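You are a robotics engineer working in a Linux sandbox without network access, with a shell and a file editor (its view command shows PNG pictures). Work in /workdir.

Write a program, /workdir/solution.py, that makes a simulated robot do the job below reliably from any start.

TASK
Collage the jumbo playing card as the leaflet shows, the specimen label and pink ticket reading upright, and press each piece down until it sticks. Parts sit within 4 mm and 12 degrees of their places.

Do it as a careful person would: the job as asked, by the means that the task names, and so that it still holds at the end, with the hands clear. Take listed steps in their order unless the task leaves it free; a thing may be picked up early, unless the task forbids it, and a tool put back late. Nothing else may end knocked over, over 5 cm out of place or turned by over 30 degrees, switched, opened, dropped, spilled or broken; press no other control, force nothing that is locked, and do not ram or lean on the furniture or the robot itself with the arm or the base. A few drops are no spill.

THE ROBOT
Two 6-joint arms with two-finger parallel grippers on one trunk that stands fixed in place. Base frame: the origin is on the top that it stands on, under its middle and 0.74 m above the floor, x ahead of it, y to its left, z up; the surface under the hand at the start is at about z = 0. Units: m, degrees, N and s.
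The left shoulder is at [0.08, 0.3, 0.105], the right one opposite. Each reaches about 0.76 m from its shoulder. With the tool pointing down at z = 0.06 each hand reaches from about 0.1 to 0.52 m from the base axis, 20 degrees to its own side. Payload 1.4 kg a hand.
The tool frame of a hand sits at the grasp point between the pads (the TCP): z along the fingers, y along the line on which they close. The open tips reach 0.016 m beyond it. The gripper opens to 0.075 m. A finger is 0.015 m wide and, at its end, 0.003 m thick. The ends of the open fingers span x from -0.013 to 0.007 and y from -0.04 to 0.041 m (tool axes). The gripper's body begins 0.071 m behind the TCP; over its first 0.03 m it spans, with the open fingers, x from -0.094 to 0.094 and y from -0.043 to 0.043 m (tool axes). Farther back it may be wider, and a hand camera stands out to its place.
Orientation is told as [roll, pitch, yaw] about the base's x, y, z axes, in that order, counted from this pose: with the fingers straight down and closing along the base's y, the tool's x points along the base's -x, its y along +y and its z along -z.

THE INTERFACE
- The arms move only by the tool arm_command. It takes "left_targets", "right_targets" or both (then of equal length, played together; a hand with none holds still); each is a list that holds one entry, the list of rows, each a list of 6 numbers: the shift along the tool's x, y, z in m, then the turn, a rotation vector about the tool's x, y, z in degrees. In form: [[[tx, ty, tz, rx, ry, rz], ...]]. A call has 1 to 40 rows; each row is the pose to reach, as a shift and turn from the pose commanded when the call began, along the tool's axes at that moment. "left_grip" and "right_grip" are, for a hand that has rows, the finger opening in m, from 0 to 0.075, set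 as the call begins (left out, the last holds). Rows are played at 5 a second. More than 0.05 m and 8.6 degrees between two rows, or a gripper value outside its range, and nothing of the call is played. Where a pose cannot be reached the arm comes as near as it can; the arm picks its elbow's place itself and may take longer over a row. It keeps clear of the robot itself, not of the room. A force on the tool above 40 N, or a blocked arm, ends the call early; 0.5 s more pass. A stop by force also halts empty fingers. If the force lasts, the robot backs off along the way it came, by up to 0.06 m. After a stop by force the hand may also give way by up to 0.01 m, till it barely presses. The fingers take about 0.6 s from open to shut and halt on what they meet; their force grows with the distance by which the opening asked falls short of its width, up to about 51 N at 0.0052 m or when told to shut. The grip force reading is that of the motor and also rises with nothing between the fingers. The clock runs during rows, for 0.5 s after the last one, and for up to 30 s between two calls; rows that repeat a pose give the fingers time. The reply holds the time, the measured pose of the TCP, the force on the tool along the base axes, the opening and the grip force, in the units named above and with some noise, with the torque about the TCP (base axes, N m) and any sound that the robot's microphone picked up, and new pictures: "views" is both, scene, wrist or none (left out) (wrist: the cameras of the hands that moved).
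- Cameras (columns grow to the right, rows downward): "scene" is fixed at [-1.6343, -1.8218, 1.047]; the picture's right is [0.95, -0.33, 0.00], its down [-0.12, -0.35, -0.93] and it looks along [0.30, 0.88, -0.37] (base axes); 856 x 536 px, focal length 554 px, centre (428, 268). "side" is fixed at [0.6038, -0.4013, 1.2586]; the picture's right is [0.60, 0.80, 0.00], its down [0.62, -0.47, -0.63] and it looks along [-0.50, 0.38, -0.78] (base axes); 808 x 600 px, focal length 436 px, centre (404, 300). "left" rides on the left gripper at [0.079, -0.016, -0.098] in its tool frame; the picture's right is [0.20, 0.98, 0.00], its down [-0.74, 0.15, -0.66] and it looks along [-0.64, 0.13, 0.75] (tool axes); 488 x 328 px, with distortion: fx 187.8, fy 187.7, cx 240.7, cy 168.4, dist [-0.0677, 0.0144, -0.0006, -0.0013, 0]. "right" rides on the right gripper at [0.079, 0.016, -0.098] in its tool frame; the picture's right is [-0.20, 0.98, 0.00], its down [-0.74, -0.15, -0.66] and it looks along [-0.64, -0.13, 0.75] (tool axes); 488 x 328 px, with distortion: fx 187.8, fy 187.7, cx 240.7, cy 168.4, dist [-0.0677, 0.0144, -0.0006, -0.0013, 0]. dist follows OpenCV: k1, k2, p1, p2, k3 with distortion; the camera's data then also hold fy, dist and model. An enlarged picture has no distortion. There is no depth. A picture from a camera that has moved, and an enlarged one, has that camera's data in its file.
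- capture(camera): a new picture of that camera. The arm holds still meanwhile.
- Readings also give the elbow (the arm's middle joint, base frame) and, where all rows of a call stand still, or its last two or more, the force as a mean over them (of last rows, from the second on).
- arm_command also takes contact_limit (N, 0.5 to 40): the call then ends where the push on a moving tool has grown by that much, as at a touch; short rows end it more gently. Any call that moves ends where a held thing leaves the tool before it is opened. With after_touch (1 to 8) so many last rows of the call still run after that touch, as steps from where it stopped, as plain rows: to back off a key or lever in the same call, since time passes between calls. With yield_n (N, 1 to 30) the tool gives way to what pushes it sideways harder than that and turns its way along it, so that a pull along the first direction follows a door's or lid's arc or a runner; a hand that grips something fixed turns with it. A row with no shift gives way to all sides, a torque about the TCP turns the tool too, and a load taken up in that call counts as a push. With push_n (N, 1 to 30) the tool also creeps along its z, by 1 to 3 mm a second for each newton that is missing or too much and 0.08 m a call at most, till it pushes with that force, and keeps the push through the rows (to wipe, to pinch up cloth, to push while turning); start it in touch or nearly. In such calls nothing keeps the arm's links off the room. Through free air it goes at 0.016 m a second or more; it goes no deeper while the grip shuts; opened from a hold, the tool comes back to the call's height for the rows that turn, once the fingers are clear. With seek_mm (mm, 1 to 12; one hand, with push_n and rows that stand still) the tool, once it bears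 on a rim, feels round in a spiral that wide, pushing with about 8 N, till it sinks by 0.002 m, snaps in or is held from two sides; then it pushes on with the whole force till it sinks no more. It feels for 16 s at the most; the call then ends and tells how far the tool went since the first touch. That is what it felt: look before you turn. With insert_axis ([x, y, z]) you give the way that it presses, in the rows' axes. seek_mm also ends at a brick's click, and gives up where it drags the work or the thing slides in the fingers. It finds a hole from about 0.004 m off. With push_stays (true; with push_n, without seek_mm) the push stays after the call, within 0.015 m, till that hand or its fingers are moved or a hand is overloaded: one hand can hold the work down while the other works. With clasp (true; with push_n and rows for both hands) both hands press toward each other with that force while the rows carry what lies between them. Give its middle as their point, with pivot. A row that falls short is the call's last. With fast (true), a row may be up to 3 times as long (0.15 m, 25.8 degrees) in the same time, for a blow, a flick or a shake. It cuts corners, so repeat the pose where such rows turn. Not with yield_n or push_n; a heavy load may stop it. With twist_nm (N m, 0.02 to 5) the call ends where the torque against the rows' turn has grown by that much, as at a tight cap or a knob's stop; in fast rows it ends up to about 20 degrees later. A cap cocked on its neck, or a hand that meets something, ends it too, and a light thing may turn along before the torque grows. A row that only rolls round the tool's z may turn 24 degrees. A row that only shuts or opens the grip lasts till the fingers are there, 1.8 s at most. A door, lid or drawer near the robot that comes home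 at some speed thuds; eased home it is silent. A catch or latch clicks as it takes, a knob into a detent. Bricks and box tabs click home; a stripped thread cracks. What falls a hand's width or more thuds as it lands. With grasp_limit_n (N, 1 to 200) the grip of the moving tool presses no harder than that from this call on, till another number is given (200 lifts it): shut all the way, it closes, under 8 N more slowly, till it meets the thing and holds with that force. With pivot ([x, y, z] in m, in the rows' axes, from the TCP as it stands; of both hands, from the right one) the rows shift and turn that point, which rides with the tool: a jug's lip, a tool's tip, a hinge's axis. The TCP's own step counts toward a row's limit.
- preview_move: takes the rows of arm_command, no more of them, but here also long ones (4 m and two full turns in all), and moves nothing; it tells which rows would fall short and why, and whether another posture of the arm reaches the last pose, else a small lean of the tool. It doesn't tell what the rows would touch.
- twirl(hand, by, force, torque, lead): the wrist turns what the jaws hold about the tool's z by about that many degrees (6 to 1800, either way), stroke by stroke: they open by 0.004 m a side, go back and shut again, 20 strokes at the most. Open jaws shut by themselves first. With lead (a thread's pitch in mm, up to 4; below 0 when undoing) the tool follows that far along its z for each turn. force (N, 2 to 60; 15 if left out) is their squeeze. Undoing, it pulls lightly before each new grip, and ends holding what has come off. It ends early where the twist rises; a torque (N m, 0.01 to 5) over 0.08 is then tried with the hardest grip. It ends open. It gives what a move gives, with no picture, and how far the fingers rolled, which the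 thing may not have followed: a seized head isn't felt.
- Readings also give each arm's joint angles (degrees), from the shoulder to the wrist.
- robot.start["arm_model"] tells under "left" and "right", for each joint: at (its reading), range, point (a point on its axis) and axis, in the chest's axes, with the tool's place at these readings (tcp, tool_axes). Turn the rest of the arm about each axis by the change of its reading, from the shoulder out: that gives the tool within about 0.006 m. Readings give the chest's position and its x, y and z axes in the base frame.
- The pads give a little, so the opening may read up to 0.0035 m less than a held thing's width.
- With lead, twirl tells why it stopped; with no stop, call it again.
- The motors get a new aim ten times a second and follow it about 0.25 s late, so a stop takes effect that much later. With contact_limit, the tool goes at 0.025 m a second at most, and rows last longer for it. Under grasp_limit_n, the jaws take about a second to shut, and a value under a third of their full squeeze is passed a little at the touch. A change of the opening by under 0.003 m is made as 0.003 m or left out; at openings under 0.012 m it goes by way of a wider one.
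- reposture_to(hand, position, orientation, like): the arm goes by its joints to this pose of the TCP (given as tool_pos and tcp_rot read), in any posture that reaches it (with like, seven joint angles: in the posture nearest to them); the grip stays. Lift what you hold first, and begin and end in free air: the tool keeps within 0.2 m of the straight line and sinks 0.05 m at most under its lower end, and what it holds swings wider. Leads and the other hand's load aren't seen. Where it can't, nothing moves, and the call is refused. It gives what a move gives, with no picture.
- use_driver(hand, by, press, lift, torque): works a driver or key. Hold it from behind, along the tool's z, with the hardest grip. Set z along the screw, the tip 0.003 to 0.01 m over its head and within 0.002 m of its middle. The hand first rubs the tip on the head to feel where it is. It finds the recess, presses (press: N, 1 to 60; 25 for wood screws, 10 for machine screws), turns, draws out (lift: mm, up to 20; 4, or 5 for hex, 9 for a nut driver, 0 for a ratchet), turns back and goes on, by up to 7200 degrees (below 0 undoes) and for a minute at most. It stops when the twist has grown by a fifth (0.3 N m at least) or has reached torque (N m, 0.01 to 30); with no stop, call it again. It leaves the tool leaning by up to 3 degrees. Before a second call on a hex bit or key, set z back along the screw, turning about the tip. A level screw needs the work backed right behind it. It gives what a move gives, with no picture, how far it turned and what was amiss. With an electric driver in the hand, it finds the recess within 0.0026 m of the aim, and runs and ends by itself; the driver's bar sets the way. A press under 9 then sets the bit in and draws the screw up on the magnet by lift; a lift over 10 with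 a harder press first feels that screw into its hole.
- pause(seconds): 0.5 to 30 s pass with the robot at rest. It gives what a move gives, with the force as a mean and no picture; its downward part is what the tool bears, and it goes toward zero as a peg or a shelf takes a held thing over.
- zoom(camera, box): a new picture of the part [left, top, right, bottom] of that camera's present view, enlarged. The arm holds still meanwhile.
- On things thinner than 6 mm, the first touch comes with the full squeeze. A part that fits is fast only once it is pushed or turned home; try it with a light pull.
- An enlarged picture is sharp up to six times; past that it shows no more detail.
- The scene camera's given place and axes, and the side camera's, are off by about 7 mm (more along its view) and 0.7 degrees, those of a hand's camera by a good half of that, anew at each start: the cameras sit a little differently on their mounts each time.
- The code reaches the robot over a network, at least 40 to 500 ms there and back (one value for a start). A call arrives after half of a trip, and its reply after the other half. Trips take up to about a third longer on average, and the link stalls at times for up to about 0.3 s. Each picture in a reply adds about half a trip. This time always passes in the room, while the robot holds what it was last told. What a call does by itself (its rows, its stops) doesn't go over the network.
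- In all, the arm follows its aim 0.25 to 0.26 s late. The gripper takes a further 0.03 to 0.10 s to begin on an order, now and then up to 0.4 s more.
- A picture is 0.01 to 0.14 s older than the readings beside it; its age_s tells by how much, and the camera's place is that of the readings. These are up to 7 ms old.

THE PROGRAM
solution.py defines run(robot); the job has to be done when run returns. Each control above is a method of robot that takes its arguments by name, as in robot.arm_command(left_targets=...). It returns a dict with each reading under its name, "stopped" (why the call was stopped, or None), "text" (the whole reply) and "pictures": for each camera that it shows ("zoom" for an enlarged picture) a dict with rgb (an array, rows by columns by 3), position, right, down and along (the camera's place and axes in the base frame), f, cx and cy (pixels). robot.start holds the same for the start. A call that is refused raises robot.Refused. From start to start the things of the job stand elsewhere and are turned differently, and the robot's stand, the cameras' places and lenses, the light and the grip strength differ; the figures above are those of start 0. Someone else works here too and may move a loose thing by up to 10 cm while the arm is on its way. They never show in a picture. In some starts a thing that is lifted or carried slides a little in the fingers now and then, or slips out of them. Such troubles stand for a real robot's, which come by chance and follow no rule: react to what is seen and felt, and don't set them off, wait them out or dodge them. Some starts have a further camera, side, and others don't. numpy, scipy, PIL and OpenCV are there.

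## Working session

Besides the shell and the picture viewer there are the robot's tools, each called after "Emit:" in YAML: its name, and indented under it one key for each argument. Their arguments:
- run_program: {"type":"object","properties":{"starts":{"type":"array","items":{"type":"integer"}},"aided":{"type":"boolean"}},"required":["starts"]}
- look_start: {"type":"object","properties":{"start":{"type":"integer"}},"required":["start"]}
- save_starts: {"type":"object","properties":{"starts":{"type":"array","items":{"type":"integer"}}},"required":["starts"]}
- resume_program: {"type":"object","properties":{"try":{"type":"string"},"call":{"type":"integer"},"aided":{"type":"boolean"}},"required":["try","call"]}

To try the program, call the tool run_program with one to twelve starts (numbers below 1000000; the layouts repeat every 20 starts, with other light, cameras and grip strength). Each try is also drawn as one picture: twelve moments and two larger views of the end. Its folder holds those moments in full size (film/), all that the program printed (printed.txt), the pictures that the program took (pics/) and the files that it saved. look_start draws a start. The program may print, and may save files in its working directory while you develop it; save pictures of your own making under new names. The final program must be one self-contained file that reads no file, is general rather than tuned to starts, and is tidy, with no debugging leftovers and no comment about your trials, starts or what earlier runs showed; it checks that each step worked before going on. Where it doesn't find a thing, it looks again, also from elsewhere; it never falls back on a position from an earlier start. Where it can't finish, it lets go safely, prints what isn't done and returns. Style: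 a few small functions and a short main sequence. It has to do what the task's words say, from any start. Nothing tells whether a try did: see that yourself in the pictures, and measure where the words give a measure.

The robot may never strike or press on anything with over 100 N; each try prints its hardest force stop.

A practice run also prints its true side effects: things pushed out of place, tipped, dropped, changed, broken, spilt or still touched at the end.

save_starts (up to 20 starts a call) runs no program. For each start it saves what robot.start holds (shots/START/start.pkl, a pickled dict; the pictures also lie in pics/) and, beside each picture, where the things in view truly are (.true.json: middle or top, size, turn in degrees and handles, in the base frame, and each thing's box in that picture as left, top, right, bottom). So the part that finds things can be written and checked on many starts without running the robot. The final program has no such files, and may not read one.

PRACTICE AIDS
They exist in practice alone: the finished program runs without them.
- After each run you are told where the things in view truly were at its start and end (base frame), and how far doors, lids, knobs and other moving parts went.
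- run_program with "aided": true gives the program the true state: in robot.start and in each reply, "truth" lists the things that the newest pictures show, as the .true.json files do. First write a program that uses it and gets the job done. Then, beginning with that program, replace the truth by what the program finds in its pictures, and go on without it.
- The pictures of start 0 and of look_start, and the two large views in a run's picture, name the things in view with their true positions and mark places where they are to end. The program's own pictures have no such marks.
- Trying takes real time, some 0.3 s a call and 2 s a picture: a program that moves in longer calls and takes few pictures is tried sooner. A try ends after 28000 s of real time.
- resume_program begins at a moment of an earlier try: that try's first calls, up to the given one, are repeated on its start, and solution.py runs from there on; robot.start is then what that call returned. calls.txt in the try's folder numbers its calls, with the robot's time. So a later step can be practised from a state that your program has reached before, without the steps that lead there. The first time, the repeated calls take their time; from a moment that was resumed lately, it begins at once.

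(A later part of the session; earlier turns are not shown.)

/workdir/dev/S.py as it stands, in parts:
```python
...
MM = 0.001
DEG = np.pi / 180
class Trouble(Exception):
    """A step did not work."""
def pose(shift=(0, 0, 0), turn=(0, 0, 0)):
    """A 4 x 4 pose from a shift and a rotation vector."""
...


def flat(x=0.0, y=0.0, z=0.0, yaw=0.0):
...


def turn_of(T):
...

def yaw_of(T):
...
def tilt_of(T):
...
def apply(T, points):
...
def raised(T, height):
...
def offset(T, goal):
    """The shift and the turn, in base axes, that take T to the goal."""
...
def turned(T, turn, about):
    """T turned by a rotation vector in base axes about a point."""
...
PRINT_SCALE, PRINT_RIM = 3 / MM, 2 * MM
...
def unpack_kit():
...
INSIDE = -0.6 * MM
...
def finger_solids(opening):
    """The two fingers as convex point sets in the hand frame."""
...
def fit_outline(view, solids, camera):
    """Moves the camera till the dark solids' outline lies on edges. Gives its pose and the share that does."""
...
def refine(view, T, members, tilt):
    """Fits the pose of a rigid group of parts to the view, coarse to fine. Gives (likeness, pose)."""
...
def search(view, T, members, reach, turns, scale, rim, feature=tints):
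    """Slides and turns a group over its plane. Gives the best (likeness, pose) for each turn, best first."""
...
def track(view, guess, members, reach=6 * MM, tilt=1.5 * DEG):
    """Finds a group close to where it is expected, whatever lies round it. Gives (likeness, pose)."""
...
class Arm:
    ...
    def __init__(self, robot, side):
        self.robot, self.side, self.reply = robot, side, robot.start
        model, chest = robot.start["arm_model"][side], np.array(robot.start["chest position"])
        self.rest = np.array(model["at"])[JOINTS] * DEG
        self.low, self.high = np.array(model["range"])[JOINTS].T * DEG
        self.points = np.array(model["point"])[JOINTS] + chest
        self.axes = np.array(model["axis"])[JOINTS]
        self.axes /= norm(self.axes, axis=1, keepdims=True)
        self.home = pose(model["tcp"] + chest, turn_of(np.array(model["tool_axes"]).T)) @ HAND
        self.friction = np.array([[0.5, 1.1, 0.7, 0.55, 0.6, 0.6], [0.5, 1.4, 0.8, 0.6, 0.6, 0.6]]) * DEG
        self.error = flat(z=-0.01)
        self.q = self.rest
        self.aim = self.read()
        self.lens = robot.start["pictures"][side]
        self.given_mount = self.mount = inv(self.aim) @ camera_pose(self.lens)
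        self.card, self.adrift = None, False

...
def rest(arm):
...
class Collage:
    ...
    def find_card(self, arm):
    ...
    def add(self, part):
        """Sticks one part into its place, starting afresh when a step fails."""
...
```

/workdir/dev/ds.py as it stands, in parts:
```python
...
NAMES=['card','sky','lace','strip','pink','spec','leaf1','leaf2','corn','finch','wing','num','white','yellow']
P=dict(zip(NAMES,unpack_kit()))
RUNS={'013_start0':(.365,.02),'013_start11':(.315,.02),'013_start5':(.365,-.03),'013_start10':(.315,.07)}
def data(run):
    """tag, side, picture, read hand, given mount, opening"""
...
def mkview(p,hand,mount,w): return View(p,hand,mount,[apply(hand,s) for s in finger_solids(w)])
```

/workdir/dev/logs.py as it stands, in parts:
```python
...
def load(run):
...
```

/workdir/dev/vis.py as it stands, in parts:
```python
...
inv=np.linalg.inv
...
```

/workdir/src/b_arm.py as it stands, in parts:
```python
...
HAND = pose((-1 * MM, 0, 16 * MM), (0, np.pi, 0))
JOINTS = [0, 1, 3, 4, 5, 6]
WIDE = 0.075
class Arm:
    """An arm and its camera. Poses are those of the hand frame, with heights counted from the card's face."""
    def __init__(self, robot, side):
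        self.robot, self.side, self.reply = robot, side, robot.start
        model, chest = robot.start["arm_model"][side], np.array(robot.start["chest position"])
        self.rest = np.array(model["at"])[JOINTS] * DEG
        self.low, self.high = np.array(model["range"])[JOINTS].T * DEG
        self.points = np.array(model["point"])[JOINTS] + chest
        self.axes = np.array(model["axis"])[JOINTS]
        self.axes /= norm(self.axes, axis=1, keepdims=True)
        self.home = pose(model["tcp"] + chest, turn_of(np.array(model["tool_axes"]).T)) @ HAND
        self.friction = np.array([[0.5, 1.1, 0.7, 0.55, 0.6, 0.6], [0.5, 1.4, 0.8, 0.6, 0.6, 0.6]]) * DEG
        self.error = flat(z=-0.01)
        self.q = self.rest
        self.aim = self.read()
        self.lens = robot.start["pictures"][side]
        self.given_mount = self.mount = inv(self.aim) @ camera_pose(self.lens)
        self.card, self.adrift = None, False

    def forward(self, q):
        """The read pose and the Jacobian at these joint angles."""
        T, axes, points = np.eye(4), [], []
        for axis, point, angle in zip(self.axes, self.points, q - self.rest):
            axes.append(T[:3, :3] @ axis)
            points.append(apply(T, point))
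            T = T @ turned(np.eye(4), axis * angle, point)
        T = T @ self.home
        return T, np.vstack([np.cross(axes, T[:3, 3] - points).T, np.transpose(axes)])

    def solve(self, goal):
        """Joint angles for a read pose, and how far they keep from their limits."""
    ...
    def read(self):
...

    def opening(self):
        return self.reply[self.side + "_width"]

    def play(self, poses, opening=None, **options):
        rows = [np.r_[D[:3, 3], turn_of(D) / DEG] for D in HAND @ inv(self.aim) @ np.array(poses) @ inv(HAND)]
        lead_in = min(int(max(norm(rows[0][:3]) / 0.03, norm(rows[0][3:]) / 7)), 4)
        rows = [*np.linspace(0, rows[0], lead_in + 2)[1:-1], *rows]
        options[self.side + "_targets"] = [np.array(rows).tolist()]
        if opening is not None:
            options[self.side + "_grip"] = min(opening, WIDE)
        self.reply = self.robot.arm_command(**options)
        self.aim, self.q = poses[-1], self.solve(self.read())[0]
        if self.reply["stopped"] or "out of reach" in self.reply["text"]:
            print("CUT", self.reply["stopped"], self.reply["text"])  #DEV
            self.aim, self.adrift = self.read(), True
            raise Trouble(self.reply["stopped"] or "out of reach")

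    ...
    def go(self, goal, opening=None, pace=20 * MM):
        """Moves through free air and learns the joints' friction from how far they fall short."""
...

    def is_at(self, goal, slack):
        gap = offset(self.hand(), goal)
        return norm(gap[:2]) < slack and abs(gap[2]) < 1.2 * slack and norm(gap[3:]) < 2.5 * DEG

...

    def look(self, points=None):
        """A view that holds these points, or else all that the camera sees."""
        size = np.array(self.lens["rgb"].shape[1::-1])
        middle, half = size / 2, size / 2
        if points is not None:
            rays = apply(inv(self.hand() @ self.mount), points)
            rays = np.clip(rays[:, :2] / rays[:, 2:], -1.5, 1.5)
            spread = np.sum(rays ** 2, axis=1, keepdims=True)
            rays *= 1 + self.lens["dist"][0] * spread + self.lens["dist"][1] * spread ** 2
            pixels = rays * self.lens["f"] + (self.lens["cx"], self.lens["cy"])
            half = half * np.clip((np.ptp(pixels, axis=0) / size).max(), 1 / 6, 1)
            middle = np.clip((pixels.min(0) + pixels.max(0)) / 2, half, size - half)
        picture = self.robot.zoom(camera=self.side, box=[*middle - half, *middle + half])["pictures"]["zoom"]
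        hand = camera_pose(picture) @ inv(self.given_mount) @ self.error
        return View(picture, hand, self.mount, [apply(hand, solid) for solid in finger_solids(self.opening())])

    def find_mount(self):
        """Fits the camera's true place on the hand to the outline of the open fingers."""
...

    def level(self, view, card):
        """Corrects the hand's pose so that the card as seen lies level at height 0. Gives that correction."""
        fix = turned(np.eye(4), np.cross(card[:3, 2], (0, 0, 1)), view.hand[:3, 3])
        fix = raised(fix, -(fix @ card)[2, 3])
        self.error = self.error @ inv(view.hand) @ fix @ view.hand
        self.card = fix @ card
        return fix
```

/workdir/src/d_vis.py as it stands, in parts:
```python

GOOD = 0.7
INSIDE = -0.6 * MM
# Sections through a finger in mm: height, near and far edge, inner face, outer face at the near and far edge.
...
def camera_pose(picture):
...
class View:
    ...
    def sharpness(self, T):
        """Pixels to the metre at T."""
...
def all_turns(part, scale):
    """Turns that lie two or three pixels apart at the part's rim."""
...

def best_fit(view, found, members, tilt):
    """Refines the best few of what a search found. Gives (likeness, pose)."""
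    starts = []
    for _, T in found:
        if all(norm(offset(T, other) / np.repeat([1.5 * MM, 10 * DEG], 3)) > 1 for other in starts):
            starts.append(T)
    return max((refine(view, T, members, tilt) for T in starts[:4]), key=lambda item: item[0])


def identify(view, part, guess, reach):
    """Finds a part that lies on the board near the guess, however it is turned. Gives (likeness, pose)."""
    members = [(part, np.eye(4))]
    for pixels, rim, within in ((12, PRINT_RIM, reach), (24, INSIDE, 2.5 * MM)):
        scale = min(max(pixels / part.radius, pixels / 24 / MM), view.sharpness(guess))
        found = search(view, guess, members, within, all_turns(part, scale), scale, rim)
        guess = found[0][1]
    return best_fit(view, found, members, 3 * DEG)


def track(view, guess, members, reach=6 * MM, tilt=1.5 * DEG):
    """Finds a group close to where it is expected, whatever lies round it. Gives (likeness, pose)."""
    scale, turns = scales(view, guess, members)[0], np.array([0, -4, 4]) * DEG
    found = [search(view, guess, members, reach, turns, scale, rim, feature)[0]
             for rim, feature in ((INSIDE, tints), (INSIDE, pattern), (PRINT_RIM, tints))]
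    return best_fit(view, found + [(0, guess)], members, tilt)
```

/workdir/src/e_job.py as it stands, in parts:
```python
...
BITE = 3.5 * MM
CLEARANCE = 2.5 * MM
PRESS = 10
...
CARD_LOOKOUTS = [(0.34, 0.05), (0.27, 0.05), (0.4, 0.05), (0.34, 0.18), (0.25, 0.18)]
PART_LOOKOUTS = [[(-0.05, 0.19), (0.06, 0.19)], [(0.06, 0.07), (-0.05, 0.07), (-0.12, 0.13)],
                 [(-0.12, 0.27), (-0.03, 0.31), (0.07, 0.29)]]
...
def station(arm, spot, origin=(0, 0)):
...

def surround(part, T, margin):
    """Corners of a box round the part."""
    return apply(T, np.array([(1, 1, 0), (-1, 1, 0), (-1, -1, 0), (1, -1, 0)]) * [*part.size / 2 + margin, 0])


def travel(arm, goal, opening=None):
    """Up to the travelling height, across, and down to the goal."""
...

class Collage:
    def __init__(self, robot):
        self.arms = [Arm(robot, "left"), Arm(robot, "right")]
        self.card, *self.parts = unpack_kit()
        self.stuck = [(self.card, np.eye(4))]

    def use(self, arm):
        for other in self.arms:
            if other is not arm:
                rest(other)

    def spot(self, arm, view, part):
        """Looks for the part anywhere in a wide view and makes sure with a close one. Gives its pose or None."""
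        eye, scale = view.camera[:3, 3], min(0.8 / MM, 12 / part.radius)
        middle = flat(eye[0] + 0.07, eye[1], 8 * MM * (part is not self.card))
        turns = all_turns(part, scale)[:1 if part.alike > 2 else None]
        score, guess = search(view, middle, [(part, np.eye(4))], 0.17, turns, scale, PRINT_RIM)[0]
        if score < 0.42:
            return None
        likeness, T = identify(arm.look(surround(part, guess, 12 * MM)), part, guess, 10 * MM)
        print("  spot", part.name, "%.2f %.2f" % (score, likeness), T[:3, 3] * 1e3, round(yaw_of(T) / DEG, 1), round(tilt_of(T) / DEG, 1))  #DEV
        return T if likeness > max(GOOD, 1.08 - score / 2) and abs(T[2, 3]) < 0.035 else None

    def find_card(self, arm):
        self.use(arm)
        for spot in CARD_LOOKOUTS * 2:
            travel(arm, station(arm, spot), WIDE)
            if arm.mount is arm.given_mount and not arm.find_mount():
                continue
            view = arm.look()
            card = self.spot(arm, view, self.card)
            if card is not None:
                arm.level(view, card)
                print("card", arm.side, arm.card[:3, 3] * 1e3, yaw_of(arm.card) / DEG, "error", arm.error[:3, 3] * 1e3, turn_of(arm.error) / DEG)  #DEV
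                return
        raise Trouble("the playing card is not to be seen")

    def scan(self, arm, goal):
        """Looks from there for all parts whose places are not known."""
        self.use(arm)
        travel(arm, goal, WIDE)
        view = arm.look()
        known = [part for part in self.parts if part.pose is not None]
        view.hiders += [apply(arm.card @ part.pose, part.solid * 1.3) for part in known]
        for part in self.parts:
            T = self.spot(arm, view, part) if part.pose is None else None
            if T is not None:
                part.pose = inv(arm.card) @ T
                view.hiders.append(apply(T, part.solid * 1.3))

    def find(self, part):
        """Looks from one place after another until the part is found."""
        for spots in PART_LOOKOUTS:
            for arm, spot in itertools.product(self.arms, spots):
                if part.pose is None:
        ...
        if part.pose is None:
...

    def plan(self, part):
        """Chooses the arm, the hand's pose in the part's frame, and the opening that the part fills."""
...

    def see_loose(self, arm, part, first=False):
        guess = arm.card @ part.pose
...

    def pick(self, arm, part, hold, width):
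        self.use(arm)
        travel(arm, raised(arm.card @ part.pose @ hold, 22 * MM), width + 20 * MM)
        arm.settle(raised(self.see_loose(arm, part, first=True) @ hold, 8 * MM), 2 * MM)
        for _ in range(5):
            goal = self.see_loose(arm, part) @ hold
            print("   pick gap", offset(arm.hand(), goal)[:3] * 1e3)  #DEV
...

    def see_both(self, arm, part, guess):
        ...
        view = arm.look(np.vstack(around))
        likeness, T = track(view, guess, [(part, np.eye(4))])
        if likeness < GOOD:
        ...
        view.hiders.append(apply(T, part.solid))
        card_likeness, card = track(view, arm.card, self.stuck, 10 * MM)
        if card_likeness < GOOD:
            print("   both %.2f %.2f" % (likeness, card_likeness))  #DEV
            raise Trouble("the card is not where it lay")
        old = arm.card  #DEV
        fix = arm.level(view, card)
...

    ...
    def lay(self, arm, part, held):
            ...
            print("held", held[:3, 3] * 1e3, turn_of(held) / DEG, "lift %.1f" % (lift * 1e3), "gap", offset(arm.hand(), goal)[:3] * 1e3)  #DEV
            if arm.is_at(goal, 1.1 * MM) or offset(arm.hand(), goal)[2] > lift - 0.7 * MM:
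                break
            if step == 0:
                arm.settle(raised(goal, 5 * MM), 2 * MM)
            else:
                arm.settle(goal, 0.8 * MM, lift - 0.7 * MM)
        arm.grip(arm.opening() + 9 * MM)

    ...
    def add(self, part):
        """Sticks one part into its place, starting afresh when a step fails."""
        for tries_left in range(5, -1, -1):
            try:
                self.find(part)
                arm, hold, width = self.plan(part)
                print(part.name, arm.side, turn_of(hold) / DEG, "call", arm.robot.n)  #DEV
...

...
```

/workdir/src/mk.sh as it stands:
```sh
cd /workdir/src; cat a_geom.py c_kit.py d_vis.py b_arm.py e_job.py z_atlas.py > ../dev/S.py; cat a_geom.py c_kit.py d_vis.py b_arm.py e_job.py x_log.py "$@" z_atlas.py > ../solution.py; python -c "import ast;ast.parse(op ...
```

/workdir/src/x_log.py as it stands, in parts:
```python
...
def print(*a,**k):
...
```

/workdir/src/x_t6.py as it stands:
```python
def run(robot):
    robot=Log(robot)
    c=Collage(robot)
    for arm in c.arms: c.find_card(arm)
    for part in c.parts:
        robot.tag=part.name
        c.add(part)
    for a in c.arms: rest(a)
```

View /tmp/a.png

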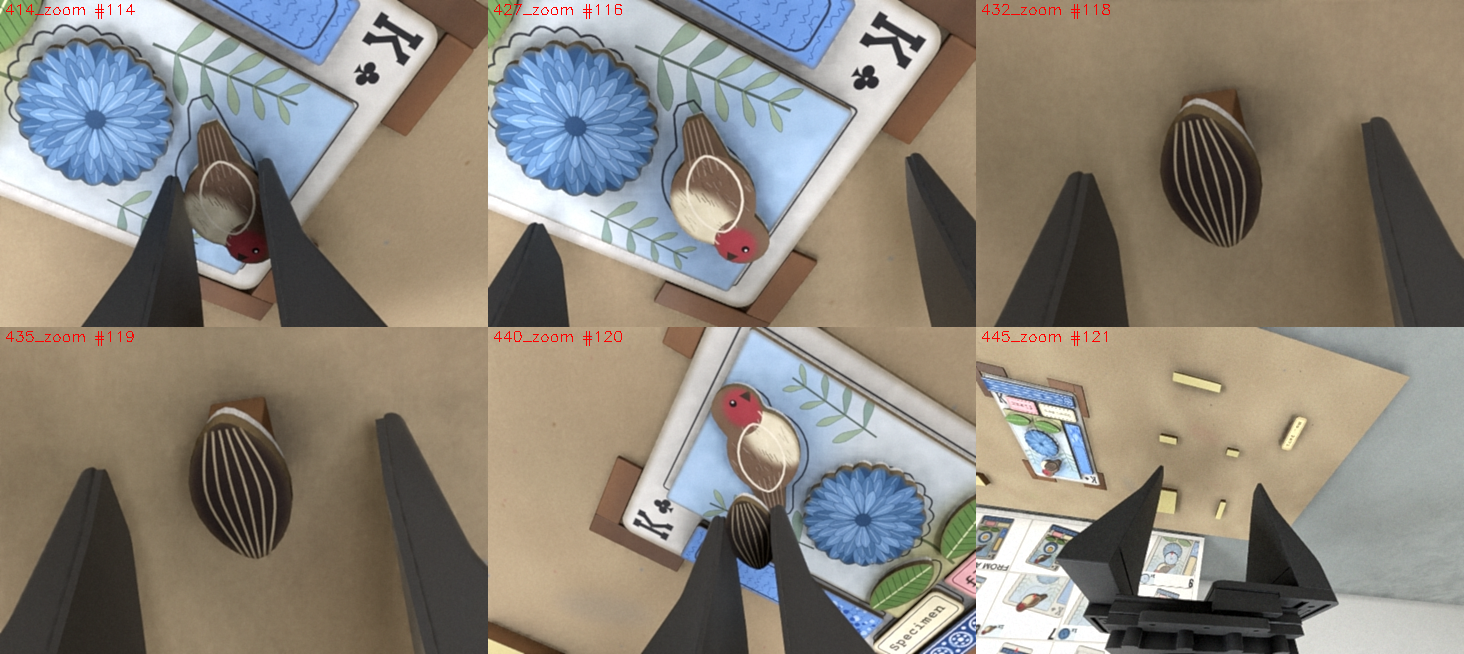

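```bash
cd /workdir/dev; cat > replay.py <<'E'
"""replays a run's log through S.py and dumps the inputs of every track call"""
from ds import *
import builtins
run=sys.argv[1]; L=vis.load(run); files=[f for f in sorted(glob.glob(run+'/pics/*_zoom.png'))]
class Fake:
    def __init__(s): s.start=L[0][4]; s.n=1; s.k=0; [p.update(rgb=np.zeros((328,488,3))) for p in s.start['pictures'].values()]
    def __getattr__(s,name):
        def call(**kw):
            n,t,nm,k,r=L[s.n]; s.n+=1; assert nm==name,(n,nm,name)
            if nm=='zoom': r['pictures']['zoom']['rgb']=cv2.imread(files[s.k])[...,::-1]; s.k+=1
            return r
        return call
rb=Fake(); c=Collage(rb); D=[]; allp=[c.card]+c.parts; old=S.track
def tr(view,guess,members,reach=6*MM,tilt=1.5*DEG):
    r=old(view,guess,members,reach,tilt); import copy; v=copy.copy(view); v.rgb=v.rgb.astype(np.uint8); v.hiders=list(v.hiders)
    D.append((rb.n,v,guess,[(allp.index(p),a) for p,a in members],r)); return r
S.track=tr; S.print=lambda *a,**k:0
try:
    for arm in c.arms: c.find_card(arm)
    for part in c.parts:
        c.add(part)
except BaseException as e: print('end',repr(e),rb.n)
pickle.dump(D,open(sys.argv[2],'wb')); print(len(D))
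E
sed -i 's/^S.track=tr;/def stop(s): raise SystemExit\nS.Collage.let_go=stop\nS.track=tr;/' replay.py; time python replay.py ../runs/020_start0 trk0.pkl; python - <<'E'
from ds import *
D=pickle.load(open('trk0.pkl','rb')); allp=[P[n] for n in NAMES]
n,v,g,m,r=D[-1]; v.rgb=v.rgb.astype('f'); m=[(allp[i],a) for i,a in m]
for reach in(0.01,0.02,0.03):
    s,T=track(v,g,m,reach); print(s,offset(g,T)*[1e3,1e3,1e3,57,57,57])
for f,rim in((tints,INSIDE),(pattern,INSIDE),(tints,PRINT_RIM)):
    print([(round(s,2),(offset(g,T)*[1e3,1e3,1e3,57,57,57]).round()[[0,1,5]]) for s,T in search(v,g,m,0.03,np.array([0,-4,4,-8,8])*DEG,1000,rim,f)])
E
```

```text
end SystemExit() 393
118
0.19498423 [-0.35 -4.95  0.73 -1.05  2.6  -0.38]
0.19498423 [-0.35 -4.95  0.73 -1.05  2.6  -0.38]
0.19498423 [-0.35 -4.95  0.73 -1.05  2.6  -0.38]
[(0.5, array([-0., -7., -0.])), (0.5, array([ 1., -5., -4.])), (0.47, array([-1., -9.,  4.])), (0.45, array([ 2., -3., -8.])), (0.42, array([ -1., -12.,   8.]))]
[(0.36, array([-1., -5., -0.])), (0.3, array([-1., -6.,  4.])), (0.3, array([-1., -5., -4.])), (0.17, array([ 2., -5., -8.])), (0.15, array([-0., -7.,  8.]))]
[(0.48, array([-1., -5., -0.])), (0.46, array([-0., -5., -4.])), (0.44, array([-1., -6.,  4.])), (0.41, array([ 1., -3., -8.])), (0.38, array([-1., -9.,  8.]))]
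real	0m58.446s
user	1m8.536s
sys	0m0.836s
```

```bash
cd /workdir/dev; python - <<'E'
from ds import *
D=pickle.load(open('trk0.pkl','rb')); allp=[P[n] for n in NAMES]
n,v,g,m,r=D[-1]; v.rgb=v.rgb.astype('f'); m=[(allp[i],a) for i,a in m]
s,T=search(v,g,m,0.01,[0],1000,INSIDE,pattern)[0]
for i in range(6):
    s,T=refine(v,T,m,4*DEG); print(round(s,2),offset(g,T)*[1e3,1e3,1e3,57,57,57])
print([ (d[0],(offset(d[2],d[4][1])*[1e3,1e3,1e3,57,57,57]).round(1).tolist()) for d in D if d[3][0][0]==0 and (norm(offset(d[2],d[4][1])[3:])>0.025 or norm(offset(d[2],d[4][1])[:3])>0.003)])
E
```

```text
0.11 [-0.07 -4.64  1.42  1.39  1.79 -0.81]
0.11 [ 0.03 -4.53  1.5   2.07  2.07 -1.15]
0.13 [ 0.06 -4.45  1.5   2.39  2.08 -1.3 ]
0.14 [ 0.08 -4.4   1.51  2.62  2.05 -1.37]
0.14 [ 0.08 -4.35  1.49  2.84  2.02 -1.45]
0.15 [ 0.09 -4.3   1.48  2.98  1.98 -1.51]
[(87, [-0.4, -0.4, -2.8, -2.1, 1.5, 0.0]), (120, [-0.3, 1.6, 0.9, 1.3, 2.4, 0.0]), (232, [-0.1, -1.7, 1.0, 0.3, 5.0, 0.3]), (305, [-0.7, 1.3, -2.4, -6.2, 0.8, -0.5]), (348, [0.3, -1.5, -2.3, -2.9, -0.5, -0.2]), (393, [-0.4, -5.0, 0.7, -1.0, 2.6, -0.4])]
```

```bash
cd /workdir/dev; cat > k6.py <<'E'
from ds import *
ST=pickle.load(open('st.pkl','rb')); F=pickle.load(open('fing.pkl','rb')); M={}
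for run,c,p,hand,gm,w in F:
    if (run,c) not in M: M[run,c]=fit_outline(mkview(p,hand,gm,w),finger_solids(w),gm)[0]
k=-1; O={}; A={}
class R: pass
for run,B in RUNS.items():
    r=R(); r.start=vis.load('../runs/'+run)[0][4]; [p.update(rgb=np.zeros((328,488,3))) for p in r.start['pictures'].values()]
    for t,c,p,hand,gm,w in data(run):
        if t!='near': continue
        k+=1; arm=A.setdefault((run,c),Arm(r,c))
        if ST[k]['n']<3: continue
        true=inv(ST[k]['C'])@hand@gm@inv(M[run,c]); O.setdefault((run,c),[]).append((arm.solve(hand)[0],hand,true))
pickle.dump(O,open('err.pkl','wb'))
for key,obs in O.items():
    arm=A[key]
    def spin(q): return flat(yaw=q[5]-arm.rest[5])
    models={'hand':lambda x,q,h:h@pose(x[:3],x[3:6]),
     'wrist':lambda x,q,h:h@spin(q)@pose(x[:3],x[3:6])@inv(spin(q)),
     'joints':lambda x,q,h:arm.forward(q+x[:6])[0],
     'base':lambda x,q,h:pose(x[:3])@turned(h,x[3:6],h[:3,3]),
     'wr+hand':lambda x,q,h:h@spin(q)@pose(x[:3],x[3:6])@inv(spin(q))@pose(x[6:9],x[9:12]),
     'jo+hand':lambda x,q,h:arm.forward(q+x[:6])[0]@pose(x[6:9],x[9:12])}
    out=[]
    for name,f in models.items():
        res=lambda x:np.array([offset(f(x,q,h),t)*[1e3,1e3,1e3,57,57,57] for q,h,t in obs])
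        x=least_squares(lambda x:np.r_[res(x).ravel(),x*3],np.zeros(12)).x; r=res(x)
        out.append('%s %.1f/%.1f'%(name,np.sqrt((r[:,:3]**2).sum(1).mean()),np.sqrt((r[:,3:]**2).sum(1).mean())))
        if name=='joints': xj=x[:6]/DEG
    print(key[0][4:],key[1],len(obs),' '.join(out),xj.round(1))
E
python k6.py
```

```text
start0 left 6 hand 1.5/1.1 wrist 1.5/1.8 joints 1.2/0.8 base 1.5/0.4 wr+hand 1.3/0.3 jo+hand 0.7/0.4 [ 1.  -0.7  0.7 -0.9  2.1  1.9]
start0 right 9 hand 7.0/3.0 wrist 3.3/0.1 joints 3.8/2.7 base 3.5/0.7 wr+hand 2.9/0.1 jo+hand 3.1/2.3 [ 1.1 -1.4  1.4 -2.  -0.4  0.1]
start11 left 5 hand 1.2/0.7 wrist 1.7/1.0 joints 1.4/1.0 base 1.4/0.3 wr+hand 1.1/0.5 jo+hand 0.9/0.5 [ 0.2 -0.5  0.6 -0.5  0.3  2.7]
start11 right 9 hand 5.9/2.3 wrist 2.7/0.3 joints 3.1/1.7 base 2.9/0.5 wr+hand 2.6/0.2 jo+hand 2.7/1.6 [ 0.9 -1.1  1.4 -2.  -0.8  0.4]
start5 left 5 hand 1.9/0.8 wrist 2.3/1.4 joints 0.9/0.3 base 1.5/0.3 wr+hand 1.2/0.2 jo+hand 0.6/0.3 [ 0.5  0.3 -0.4  0.4  1.9  1.8]
start5 right 9 hand 5.6/2.5 wrist 3.4/0.2 joints 3.1/1.2 base 3.4/0.8 wr+hand 2.9/0.2 jo+hand 2.7/1.1 [-1.6  1.9 -1.9  2.7 -1.2  1.3]
start10 left 5 hand 1.4/0.4 wrist 1.9/0.5 joints 1.4/0.4 base 1.6/0.4 wr+hand 1.2/0.3 jo+hand 1.2/0.4 [-0.   0.3 -0.1  0.3 -0.1 -2.3]
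start10 right 9 hand 2.1/0.5 wrist 1.7/0.2 joints 1.7/0.2 base 1.9/0.3 wr+hand 1.2/0.2 jo+hand 1.1/0.2 [-0.1  0.3 -0.2  0.5  0.5 -1.2]
```

```bash
cd /workdir/dev; python - <<'E'
s=open('k6.py').read()
s=s.replace("def spin(q): return flat(yaw=q[5]-arm.rest[5])","def spin(q): return inv(arm.forward(q)[0])@arm.forward(np.r_[q[:5],arm.rest[5]])[0]")
s=s.replace("        if name=='joints': xj=x[:6]/DEG","        if name=='wrist': xj=x[:6]*[1e3,1e3,1e3,57,57,57]; rw=r")
s+="    if 'start0' in key[0] or 'start5' in key[0]: print(np.c_[[h[:3,3]*1e3 for q,h,t in obs],[yaw_of(h)/DEG for q,h,t in obs],rw].round(1))\n"
exec(s)
E
```

```text
start0 left 6 hand 1.5/1.1 wrist 1.1/0.3 joints 1.2/0.8 base 1.5/0.4 wr+hand 1.0/0.2 jo+hand 0.7/0.4 [ 0.6 -0.2  0.2  2.  -1.6  0.9]
[[302.4 220.5  42.   -0.2  -0.3   1.1   0.3  -0.1  -0.1   0. ]
 [346.2 270.4  41.7   0.4  -0.8   1.    0.1  -0.3  -0.1   0. ]
 [385.4 199.2  42.4  -0.1  -0.4  -0.5   0.6  -0.1  -0.1  -0.1]
 [314.7 190.3  41.8 -79.5   0.4   0.1  -0.1  -0.2   0.2   0. ]
 [395.1  60.6  43.5  -0.5   0.4  -0.5  -0.2   0.2  -0.1   0.1]
 [355.   39.4  39.8  -0.4  -0.2  -1.6  -0.7   0.4  -0.2  -0.1]]
start0 right 9 hand 7.0/3.0 wrist 3.1/0.3 joints 3.8/2.7 base 3.5/0.7 wr+hand 2.9/0.2 jo+hand 3.1/2.3 [ 2.3  8.2  0.6  0.4 -4.6  1. ]
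[[ 309.7 -141.5   41.1   -0.2    0.1    0.4    0.3   -0.1   -0.1   -0.3]
 [ 290.  -140.2   42.3    0.1    0.3    0.8    0.4   -0.    -0.    -0.4]
 [ 399.7 -139.1   43.9    0.3    0.    -1.9   -0.2   -0.     0.    -0.4]
 [ 398.3 -210.1   40.5   -0.2   -0.3   -4.6    0.2    0.1    0.    -0.3]
 [ 304.1 -129.3   43.    84.8   -0.9    3.8    0.     0.    -0.1   -0.2]
 [ 365.6 -179.3   42.1   84.8    0.3   -0.5    0.1    0.    -0.1   -0.3]
 [ 365.1  -97.    41.4   85.5   -0.6    2.6   -0.4   -0.1    0.    -0.3]
 [ 395.3 -181.6   40.9  -49.7    0.5   -4.1    0.4    0.1    0.    -0.3]
 [ 415.6   10.4   47.1    0.2   -3.6    2.5   -0.9   -0.2    0.1   -0.1]]
start11 left 5 hand 1.2/0.7 wrist 1.2/0.4 joints 1.4/1.0 base 1.4/0.3 wr+hand 1.2/0.4 jo+hand 0.9/0.5 [-0.6 -1.9 -0.3 -0.  -1.3  2.6]
start11 right 9 hand 5.9/2.3 wrist 2.6/0.4 joints 3.1/1.7 base 2.9/0.5 wr+hand 2.5/0.3 jo+hand 2.7/1.6 [ 2.2  7.6 -1.1  0.6 -3.4  0.5]
start5 left 5 hand 1.9/0.8 wrist 1.1/0.3 joints 0.9/0.3 base 1.5/0.3 wr+hand 0.8/0.3 jo+hand 0.6/0.3 [-0.1  1.7  0.3  1.9  0.2  1.3]
[[303.8 169.6  42.    0.1  -0.2   0.3   0.3  -0.2   0.   -0. ]
 [344.9 219.1  41.    0.4  -0.2  -0.    0.4  -0.3  -0.1   0.1]
 [385.5 149.2  41.6  -0.1  -0.3  -1.    0.4  -0.1  -0.1  -0.1]
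 [312.6 141.6  40.1 -79.5   1.    1.1   0.1   0.1  -0.3   0.1]
 [353.4 -10.1  37.8  -0.   -0.2  -0.6  -1.2   0.2   0.4  -0.1]]
start5 right 9 hand 5.6/2.5 wrist 2.8/0.2 joints 3.1/1.2 base 3.4/0.8 wr+hand 2.7/0.2 jo+hand 2.7/1.1 [-3.4 -4.4 -0.4  1.3  3.8 -2.8]
[[ 308.8 -189.7   41.2    0.    -0.3    0.3    0.7    0.1   -0.1    0.2]
 [ 288.9 -189.4   42.    -0.1   -0.2   -0.2    0.4    0.    -0.1    0.2]
 [ 399.3 -190.1   42.7    0.1    1.     0.9   -0.2    0.    -0.1    0.2]
 [ 399.5 -259.4   41.1   -0.3    1.9    3.3    0.7    0.1   -0.1    0. ]
 [ 303.5 -181.8   42.    85.     0.1   -2.8    0.1   -0.1    0.2   -0. ]
 [ 363.7 -230.9   40.8   84.8    0.5    0.9    0.3   -0.1    0.1    0. ]
 [ 365.2 -150.1   41.1   85.3    0.1   -1.9   -0.6   -0.3    0.2    0.2]
 [ 394.6 -230.2   45.3  -49.7    0.8    3.2    1.     0.2   -0.2    0.1]
 [ 414.9  -38.1   45.1   -0.1   -0.1   -4.6   -2.5   -0.     0.     0.1]]
start10 left 5 hand 1.4/0.4 wrist 1.4/0.3 joints 1.4/0.4 base 1.6/0.4 wr+hand 1.4/0.3 jo+hand 1.2/0.4 [-0.9  1.5 -0.2  0.   0.4 -2.2]
start10 right 9 hand 2.1/0.5 wrist 1.7/0.2 joints 1.7/0.2 base 1.9/0.3 wr+hand 1.2/0.2 jo+hand 1.1/0.2 [-1.6 -3.  -0.5 -0.4  0.6  1.1]
```

```bash
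cd /workdir/src; python - <<'E'
s=open('b_arm.py').read()
a=s.index("    def forward("); b=s.index("    def opening(")
s=s[:a]+'''    def forward(self, q, error=np.eye(4)):
        """The hand's pose and Jacobian at these joint angles, as read or with an error ahead of the last joint."""
        T, axes, points = np.eye(4), [], []
        for axis, point, angle, before in zip(self.axes, self.points, q - self.rest, [np.eye(4)] * 5 + [error]):
            T = T @ before
            axes.append(T[:3, :3] @ axis)
            points.append(apply(T, point))
            T = T @ turned(np.eye(4), axis * angle, point)
        T = T @ self.home
        return T, np.vstack([np.cross(axes, T[:3, 3] - points).T, np.transpose(axes)])

    def solve(self, goal, error=np.eye(4), q=None):
        """Joint angles for a pose, and how far they keep from their limits."""
        q = self.rest if q is None else q
        for _ in range(30):
            T, J = self.forward(q, error)
            step = np.linalg.solve(J.T @ J + 1e-5 * np.eye(6), J.T @ offset(T, goal))
            q = q + step * min(1, 0.5 / (abs(step).max() + 1e-9))
            if abs(step).max() < 1e-4:
                return q, min(*(q - self.low), *(self.high - q))
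        return q, -np.pi

    def room(self, goal):
        return self.solve(goal, self.error)[1]

    def reach(self, goal):
        """Joint angles for the goal, with the fingers leaning outward where the wrist needs it."""
        across = np.cross(goal[:3, 3] - self.points[0], (0, 0, 1))
        for lean in np.arange(0, 40, 2) * DEG:
            q, room = self.solve(turned(goal, across / norm(across) * lean, goal[:3, 3]), self.error)
            if room > 2 * DEG:
                return q
        raise Trouble("out of reach")

    def read(self):
        turn = Rotation.from_euler("xyz", self.reply[self.side + "_tcp_rot"], degrees=True).as_rotvec()
        return pose(self.reply[self.side + "_tool_pos"], turn) @ pose(turn=(0, np.pi, 0)) @ HAND

    def note(self, reply):
        self.reply = reply
        self.q = self.solve(self.read(), q=np.array(reply[self.side + "_joint angles"])[JOINTS] * DEG)[0]

    def hand(self):
        return self.forward(self.q, self.error)[0]

'''+s[b:]
s=s.replace('''        self.reply = self.robot.arm_command(**options)
        self.aim, self.q = poses[-1], self.solve(self.read())[0]
''','''        self.note(self.robot.arm_command(**options))
        self.aim = poses[-1]
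''')
s=s.replace('''        self.aim = self.read()
        self.reply = self.robot.reposture_to(hand=self.side, position=position, orientation=orientation,
                                             like=self.reply[self.side + "_joint angles"])
        self.q, self.adrift = self.solve(self.read())[0], False
''','''        self.aim, self.adrift = self.read(), False
        self.note(self.robot.reposture_to(hand=self.side, position=position, orientation=orientation,
                                          like=self.reply[self.side + "_joint angles"]))
''')
s=s.replace('''        hand = camera_pose(picture) @ inv(self.given_mount) @ self.error
''','''        self.q = self.solve(camera_pose(picture) @ inv(self.given_mount), q=self.q)[0]
        hand = self.hand()
''')
s=s.replace('''        self.q = self.rest
        self.aim = self.read()
''','''        self.note(robot.start)
        self.aim = self.read()
''').replace("self.robot, self.side, self.reply = robot, side, robot.start","self.robot, self.side = robot, side")
s=s.replace('''        self.error = self.error @ inv(view.hand) @ fix @ view.hand
''','''        wrist = self.forward(np.r_[self.q[:5], self.rest[5]])[0] @ inv(self.home)
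        self.error = inv(wrist) @ fix @ wrist @ self.error
''')
a=s.index("    def is_at("); b=s.index("    def look(")
s=s[:a]+'''    def is_at(self, goal, slack, clearance=None):
        """Whether the hand is at the goal. With a clearance it may be lower, and must stay once that is used up."""
        gap = offset(self.hand(), goal)
        if clearance and gap[2] > 0:
            if gap[2] > clearance:
                return True
            gap[2] = 0
        return norm(gap[:2]) < slack and abs(gap[2]) < 1.2 * slack and norm(gap[3:]) < 2.5 * DEG

    def settle(self, goal, slack, clearance=None):
        for _ in range(8):
            self.go(goal, pace=6 * MM)
            if self.is_at(goal, slack, clearance):
                break

'''+s[b:]
open('b_arm.py','w').write(s)

s=open('d_vis.py').read()
a=s.index("def best_fit("); b=s.index("def track(")
s=s[:a]+'''def best_fit(view, found, members, tilt):
    """Refines the first few distinct finds. Gives the best (likeness, pose)."""
    starts = []
    for _, T in found:
        if all(norm(offset(T, other) / np.repeat([1.5 * MM, 10 * DEG], 3)) > 1 for other in starts):
            starts.append(T)
    return max((refine(view, T, members, tilt) for T in starts[:4]), key=lambda item: item[0])


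def identify(view, guess, members, reach):
    """Finds a group near the guess, however it is turned: by its outline on the board, or by its print alone."""
    part = members[0][0]
    coarse, fine = (min(pixels / min(part.radius, 24 * MM), view.sharpness(guess)) for pixels in (12, 24))
    outlined = search(view, guess, members, reach, all_turns(part, coarse), coarse, PRINT_RIM)[0][1]
    best = (0, guess)
    for middle, within in ((outlined, 2.5 * MM), (guess, reach)):
        if best[0] < SURE:
            found = search(view, middle, members, within, all_turns(part, fine), fine, INSIDE)
            best = max(best, best_fit(view, found, members, 3 * DEG), key=lambda item: item[0])
    return best


'''+s[b:]
s=s.replace("GOOD = 0.7\n","GOOD, SURE = 0.7, 0.92\n")
open('d_vis.py','w').write(s)

s=open('e_job.py').read()
a=s.index("class Collage:")
s=s[:a]+'''class Collage:
    """The job's state. A part's pose is kept in the card's frame, and each arm has its own idea of the card's."""

    def __init__(self, robot):
        self.arms = [Arm(robot, "left"), Arm(robot, "right")]
        self.card, *self.parts = unpack_kit()
        self.stuck = [(self.card, np.eye(4))]

    def use(self, arm):
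        for other in self.arms:
            if other is not arm:
                rest(other)

    def spot(self, arm, view, members, height):
        """Looks for a group anywhere in a wide view and makes sure with a close one. Gives its pose or None."""
        part, eye = members[0][0], view.camera[:3, 3]
        scale = min(0.8 / MM, 12 / part.radius)
        turns = all_turns(part, scale)[:1 if part.alike > 2 else None]
        score, guess = search(view, flat(eye[0] + 0.07, eye[1], height), members, 0.17, turns, scale, PRINT_RIM)[0]
        if score < 0.42:
            return None
        likeness, T = identify(arm.look(surround(part, guess, 12 * MM)), guess, members, 10 * MM)
        print("  spot", part.name, "%.2f %.2f" % (score, likeness), T[:3, 3] * 1e3, round(yaw_of(T) / DEG, 1), round(tilt_of(T) / DEG, 1))  #DEV
        return T if likeness > max(GOOD, 1.08 - score / 2) and abs(T[2, 3]) < 0.035 else None

    def find_card(self, arm):
        self.use(arm)
        for spot in CARD_LOOKOUTS * 2:
            travel(arm, station(arm, spot))
            if arm.mount is arm.given_mount and not arm.find_mount():
                continue
            card = self.spot(arm, arm.look(), self.stuck, 0)
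            if card is not None:
                arm.level(card)
                print("card", arm.side, arm.card[:3, 3] * 1e3, yaw_of(arm.card) / DEG, "error", turn_of(arm.error) / DEG)  #DEV
                return
        raise Trouble("the playing card is not to be seen")

    def refind_card(self, arm):
        """Follows a card that was moved, so that the loose parts keep their places on the board."""
        before = arm.card
        self.find_card(arm)
        moved = inv(before) @ arm.card
        for other in self.arms:
            if other is not arm:
                other.card = other.card @ moved
        for part in self.parts:
            if part.pose is not None and part not in dict(self.stuck):
                part.pose = inv(moved) @ part.pose

    def scan(self, arm, goal):
        """Looks from there for all parts whose places are not known."""
        self.use(arm)
        travel(arm, goal, WIDE)
        view = arm.look()
        known = [part for part in self.parts if part.pose is not None]
        view.hiders += [apply(arm.card @ part.pose, part.solid * 1.3) for part in known]
        for part in self.parts:
            T = self.spot(arm, view, alone(part), 8 * MM) if part.pose is None else None
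            if T is not None:
                part.pose = inv(arm.card) @ T
                view.hiders.append(apply(T, part.solid * 1.3))

    def scan_card(self, arm, part):
        """Looks for a part that has fallen onto the collage."""
        self.use(arm)
        travel(arm, flat(arm.card[0, 3] + 0.02, arm.card[1, 3], 0.05), WIDE)
        view = arm.look(surround(self.card, arm.card, 15 * MM))
        view.hiders += [apply(arm.card @ at, other.solid) for other, at in self.stuck if other.art is part.art]
        likeness, T = identify(view, raised(arm.card, part.place[2, 3]), alone(part), 0.075)
        print("  on card", part.name, "%.2f" % likeness, (inv(arm.card) @ T)[:3, 3] * 1e3, round(tilt_of(T) / DEG, 1))  #DEV
        if likeness > 0.8:
            part.pose = inv(arm.card) @ T

    def find(self, part, arms, fallen):
        """Looks from one place after another until the part is found."""
        for spots in PART_LOOKOUTS:
            for arm in arms:
                if part.pose is None and fallen and spots is PART_LOOKOUTS[0]:
                    self.scan_card(arm, part)
                for spot in spots:
                    if part.pose is None:
                        self.scan(arm, station(arm, spot, arm.card[:2, 3]))
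        if part.pose is None:
            raise Trouble("it is not to be seen")

'''+s[s.index("    def plan("):]
s=s.replace('''def surround(''','''def alone(part):
    return [(part, np.eye(4))]


def surround(''')
a=s.index("    def see_loose("); b=s.index("    def pick(")
s=s[:a]+'''    def see_loose(self, arm, part, reach):
        guess = arm.card @ part.pose
        view = arm.look(surround(part, guess, reach))
        view.hiders += [apply(arm.card @ at, other.solid) for other, at in self.stuck if other.art is part.art]
        likeness, T = track(view, guess, alone(part), reach)
        if likeness < SURE:
            likeness, T = max((likeness, T), identify(view, guess, alone(part), reach), key=lambda item: item[0])
        print("   loose %.2f" % likeness, T[:3, 3] * 1e3, "%.1f" % (yaw_of(T) / DEG), "tilt %.1f" % (tilt_of(T) / DEG), "moved", offset(guess, T)[:3] * 1e3)  #DEV
        if likeness < GOOD:
            part.pose = None
            raise Trouble("it is not where it lay")
        if tilt_of(T) < 4 * DEG:
            T = flat(*T[:3, 3], yaw_of(T))
        part.pose = inv(arm.card) @ T
        return T

'''+s[b:]
s=s.replace("self.see_loose(arm, part, first=True)","self.see_loose(arm, part, 25 * MM)").replace("self.see_loose(arm, part) @ hold","self.see_loose(arm, part, 6 * MM) @ hold")
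s=s.replace("track(view, guess, [(part, np.eye(4))])","track(view, guess, alone(part), 8 * MM)").replace("track(view, arm.card, self.stuck, 10 * MM)","track(view, arm.card, self.stuck, 15 * MM)").replace("arm.level(view, card)","arm.level(card)")
s=s.replace('''            raise Trouble("the card is not where it lay")
''','''            here = inv(arm.card) @ view.hand
            self.refind_card(arm)
            travel(arm, arm.card @ here)
            raise Trouble("the card is not where it lay")
''') if 0 else s
s=s.replace('''            if arm.is_at(goal, 1.1 * MM) or offset(arm.hand(), goal)[2] > lift - 0.7 * MM:
''','''            if arm.is_at(goal, 1.1 * MM, lift - 0.3 * MM):
''').replace("arm.settle(goal, 0.8 * MM, lift - 0.7 * MM)","arm.settle(goal, 0.8 * MM, lift - 0.3 * MM)").replace("arm.settle(raised(goal, 5 * MM), 2 * MM)","arm.settle(raised(goal, 4 * MM), 2 * MM)")
s=s.replace("CLEARANCE = 2.5 * MM","CLEARANCE = 3.5 * MM")
s=s.replace('''        for tries_left in range(5, -1, -1):
            try:
                self.find(part)
''','''        for tries_left in range(5, -1, -1):
            try:
                self.find(part, self.arms, tries_left < 5)
''')
open('e_job.py','w').write(s)
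s=open('b_arm.py').read()
s=s.replace("def level(self, view, card):","def level(self, card):").replace("view.hand[:3, 3])\n        fix = raised","self.hand()[:3, 3])\n        fix = raised")
open('b_arm.py','w').write(s)
E
sed -i 's/        c.add(part)/        try: c.add(part)\n        except Trouble: break/' x_t6.py; sh mk.sh x_t6.py; grep -n "def level" -A9 b_arm.py
```

```text
165:    def level(self, card):
166-        """Corrects the hand's pose so that the card as seen lies level at height 0. Gives that correction."""
167-        fix = turned(np.eye(4), np.cross(card[:3, 2], (0, 0, 1)), self.hand()[:3, 3])
168-        fix = raised(fix, -(fix @ card)[2, 3])
169-        wrist = self.forward(np.r_[self.q[:5], self.rest[5]])[0] @ inv(self.home)
170-        self.error = inv(wrist) @ fix @ wrist @ self.error
171-        self.card = fix @ card
172-        return fix
```

Emit:
run_program:
  starts: [0,3,12]

```text
start 0: the program ran to its end; ended at 779 s after 486 calls; force stops 0; side effects: none; picture: runs/021_start0/film.png
truly, at the start (base frame, m): sky panel middle [0.435, 0.16, 0.02], turned -90.0 degrees; blue script strip middle [0.435, 0.25, 0.02], turned -90.0 degrees; lace border middle [0.265, 0.185, 0.02], turned -90.0 degrees; specimen label middle [0.33, 0.16, 0.02], turned -90.0 degrees; pink ticket middle [0.33, 0.24, 0.02], turned -90.0 degrees; finch cutout middle [0.45, -0.104, 0.02], turned -90.0 degrees; large cornflower middle [0.45, -0.185, 0.02], turned -90.0 degrees; leaf cutout middle [0.265, -0.175, 0.02], turned -90.0 degrees; bird number label middle [0.29, 0.3, 0.02], turned 0.0 degrees; wing cutout middle [0.36, -0.105, 0.02], turned -70.0 degrees; small white flower middle [0.36, -0.175, 0.02], turned -90.0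 degrees; yellow flower center middle [0.36, -0.24, 0.02], turned -90.0 degrees; king of clubs card middle [0.365, 0.02, 0.011], turned -90.0 degrees; collage project board middle [0.365, 0.02, 0.009], turned -90.0 degrees; collage leaflet middle [0.629, 0.03, 0.133], turned -90.0 degrees
truly, at the end (base frame, m): sky panel middle [0.377, 0.013, 0.014], turned -90.0 degrees; blue script strip middle [0.37, 0.052, 0.014], turned -90.0 degrees; lace border middle [0.311, 0.021, 0.014], turned -90.0 degrees; specimen label middle [0.326, 0.041, 0.014], turned -90.0 degrees; pink ticket middle [0.326, 0.008, 0.014], turned -90.0 degrees; finch cutout middle [0.401, 0.011, 0.018], turned -90.0 degrees; large cornflower middle [0.366, 0.012, 0.018], turned -90.0 degrees; leaf cutout middle [0.343, -0.002, 0.018], turned -82.0 degrees; leaf cutout middle [0.342, 0.026, 0.018], turned -98.0 degrees; bird number label middle [0.383, 0.052, 0.018], turned 0.0 degrees; wing cutout middle [0.4, 0.01, 0.022], turned -50.0 degrees; small white flower middle [0.366, 0.013, 0.022], turned -90.0 degrees; yellow flower center middle [0.367, 0.012, 0.026], turned -90.0 degrees; king of clubs card middle [0.365, 0.021, 0.011], turned -90.0 degrees; collage project board middle [0.365, 0.02, 0.009], turned -90.0 degrees

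start 3: the program crashed; ended at 82 s after 35 calls; force stops 0; side effects: none; picture: runs/021_start3/film.png
truly, at the start (base frame, m): sky panel middle [0.435, 0.21, 0.02], turned -90.0 degrees; blue script strip middle [0.435, 0.3, 0.02], turned -90.0 degrees; lace border middle [0.265, 0.235, 0.02], turned -90.0 degrees; specimen label middle [0.33, 0.21, 0.02], turned -90.0 degrees; pink ticket middle [0.33, 0.29, 0.02], turned -90.0 degrees; finch cutout middle [0.45, -0.054, 0.02], turned -90.0 degrees; large cornflower middle [0.45, -0.135, 0.02], turned -90.0 degrees; bird number label middle [0.29, 0.35, 0.02], turned 0.0 degrees; wing cutout middle [0.36, -0.055, 0.02], turned -70.0 degrees; small white flower middle [0.36, -0.125, 0.02], turned -90.0 degrees; yellow flower center middle [0.36, -0.19, 0.02], turned -90.0 degrees; king of clubs card middle [0.365, 0.07, 0.011], turned -90.0 degrees; collage project board middle [0.365, 0.07, 0.009], turned -90.0 degrees; collage leaflet middle [0.633, 0.089, 0.133], turned -89.0 degrees
truly, at the end (base frame, m): sky panel middle [0.435, 0.21, 0.02], turned -90.0 degrees; blue script strip middle [0.435, 0.3, 0.02], turned -90.0 degrees; lace border middle [0.265, 0.235, 0.02], turned -90.0 degrees; specimen label middle [0.33, 0.21, 0.02], turned -90.0 degrees; pink ticket middle [0.33, 0.29, 0.02], turned -90.0 degrees; large cornflower middle [0.45, -0.135, 0.02], turned -90.0 degrees; leaf cutout middle [0.265, -0.055, 0.02], turned -90.0 degrees; leaf cutout middle [0.265, -0.125, 0.02], turned -90.0 degrees; bird number label middle [0.29, 0.35, 0.02], turned 0.0 degrees; wing cutout middle [0.36, -0.055, 0.02], turned -70.0 degrees; yellow flower center middle [0.36,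 -0.19, 0.02], turned -90.0 degrees; king of clubs card middle [0.365, 0.07, 0.011], turned -90.0 degrees; collage project board middle [0.365, 0.07, 0.009], turned -90.0 degrees
Traceback (most recent call last):
  File "solution.py", line 819, in run
    for arm in c.arms: c.find_card(arm)
                       ~~~~~~~~~~~^^^^^
  File "solution.py", line 597, in find_card
    raise Trouble("the playing card is not to be seen")
<run_path>.Trouble: the playing card is not to be seen

start 12: the program ran to its end; ended at 1196 s after 600 calls; force stops 0; side effects: none; picture: runs/021_start12/film.png
truly, at the start (base frame, m): sky panel middle [0.385, 0.06, 0.02], turned -90.0 degrees; blue script strip middle [0.385, 0.15, 0.02], turned -90.0 degrees; lace border middle [0.215, 0.085, 0.02], turned -90.0 degrees; specimen label middle [0.28, 0.06, 0.02], turned -90.0 degrees; finch cutout middle [0.4, -0.204, 0.02], turned -90.0 degrees; large cornflower middle [0.4, -0.285, 0.02], turned -90.0 degrees; bird number label middle [0.24, 0.2, 0.02], turned 0.0 degrees; small white flower middle [0.31, -0.275, 0.02], turned -90.0 degrees; yellow flower center middle [0.31, -0.34, 0.02], turned -90.0 degrees; king of clubs card middle [0.315, -0.08, 0.011], turned -90.0 degrees; collage project board middle [0.315, -0.08, 0.009], turned -90.0 degrees; collage leaflet middle [0.585, -0.08, 0.133], turned -90.0 degrees
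truly, at the end (base frame, m): sky panel middle [0.329, -0.087, 0.014], turned -90.0 degrees; blue script strip middle [0.32, -0.047, 0.014], turned -90.0 degrees; lace border middle [0.26, -0.079, 0.014], turned -90.0 degrees; specimen label middle [0.276, -0.059, 0.014], turned -90.0 degrees; finch cutout middle [0.352, -0.088, 0.018], turned -90.0 degrees; large cornflower middle [0.316, -0.087, 0.018], turned -90.0 degrees; bird number label middle [0.24, 0.2, 0.02], turned 0.0 degrees; small white flower middle [0.31, -0.275, 0.02], turned -90.0 degrees; yellow flower center middle [0.31, -0.34, 0.02], turned -90.0 degrees; collage project board middle [0.315, -0.08, 0.009], turned -90.0 degrees
```

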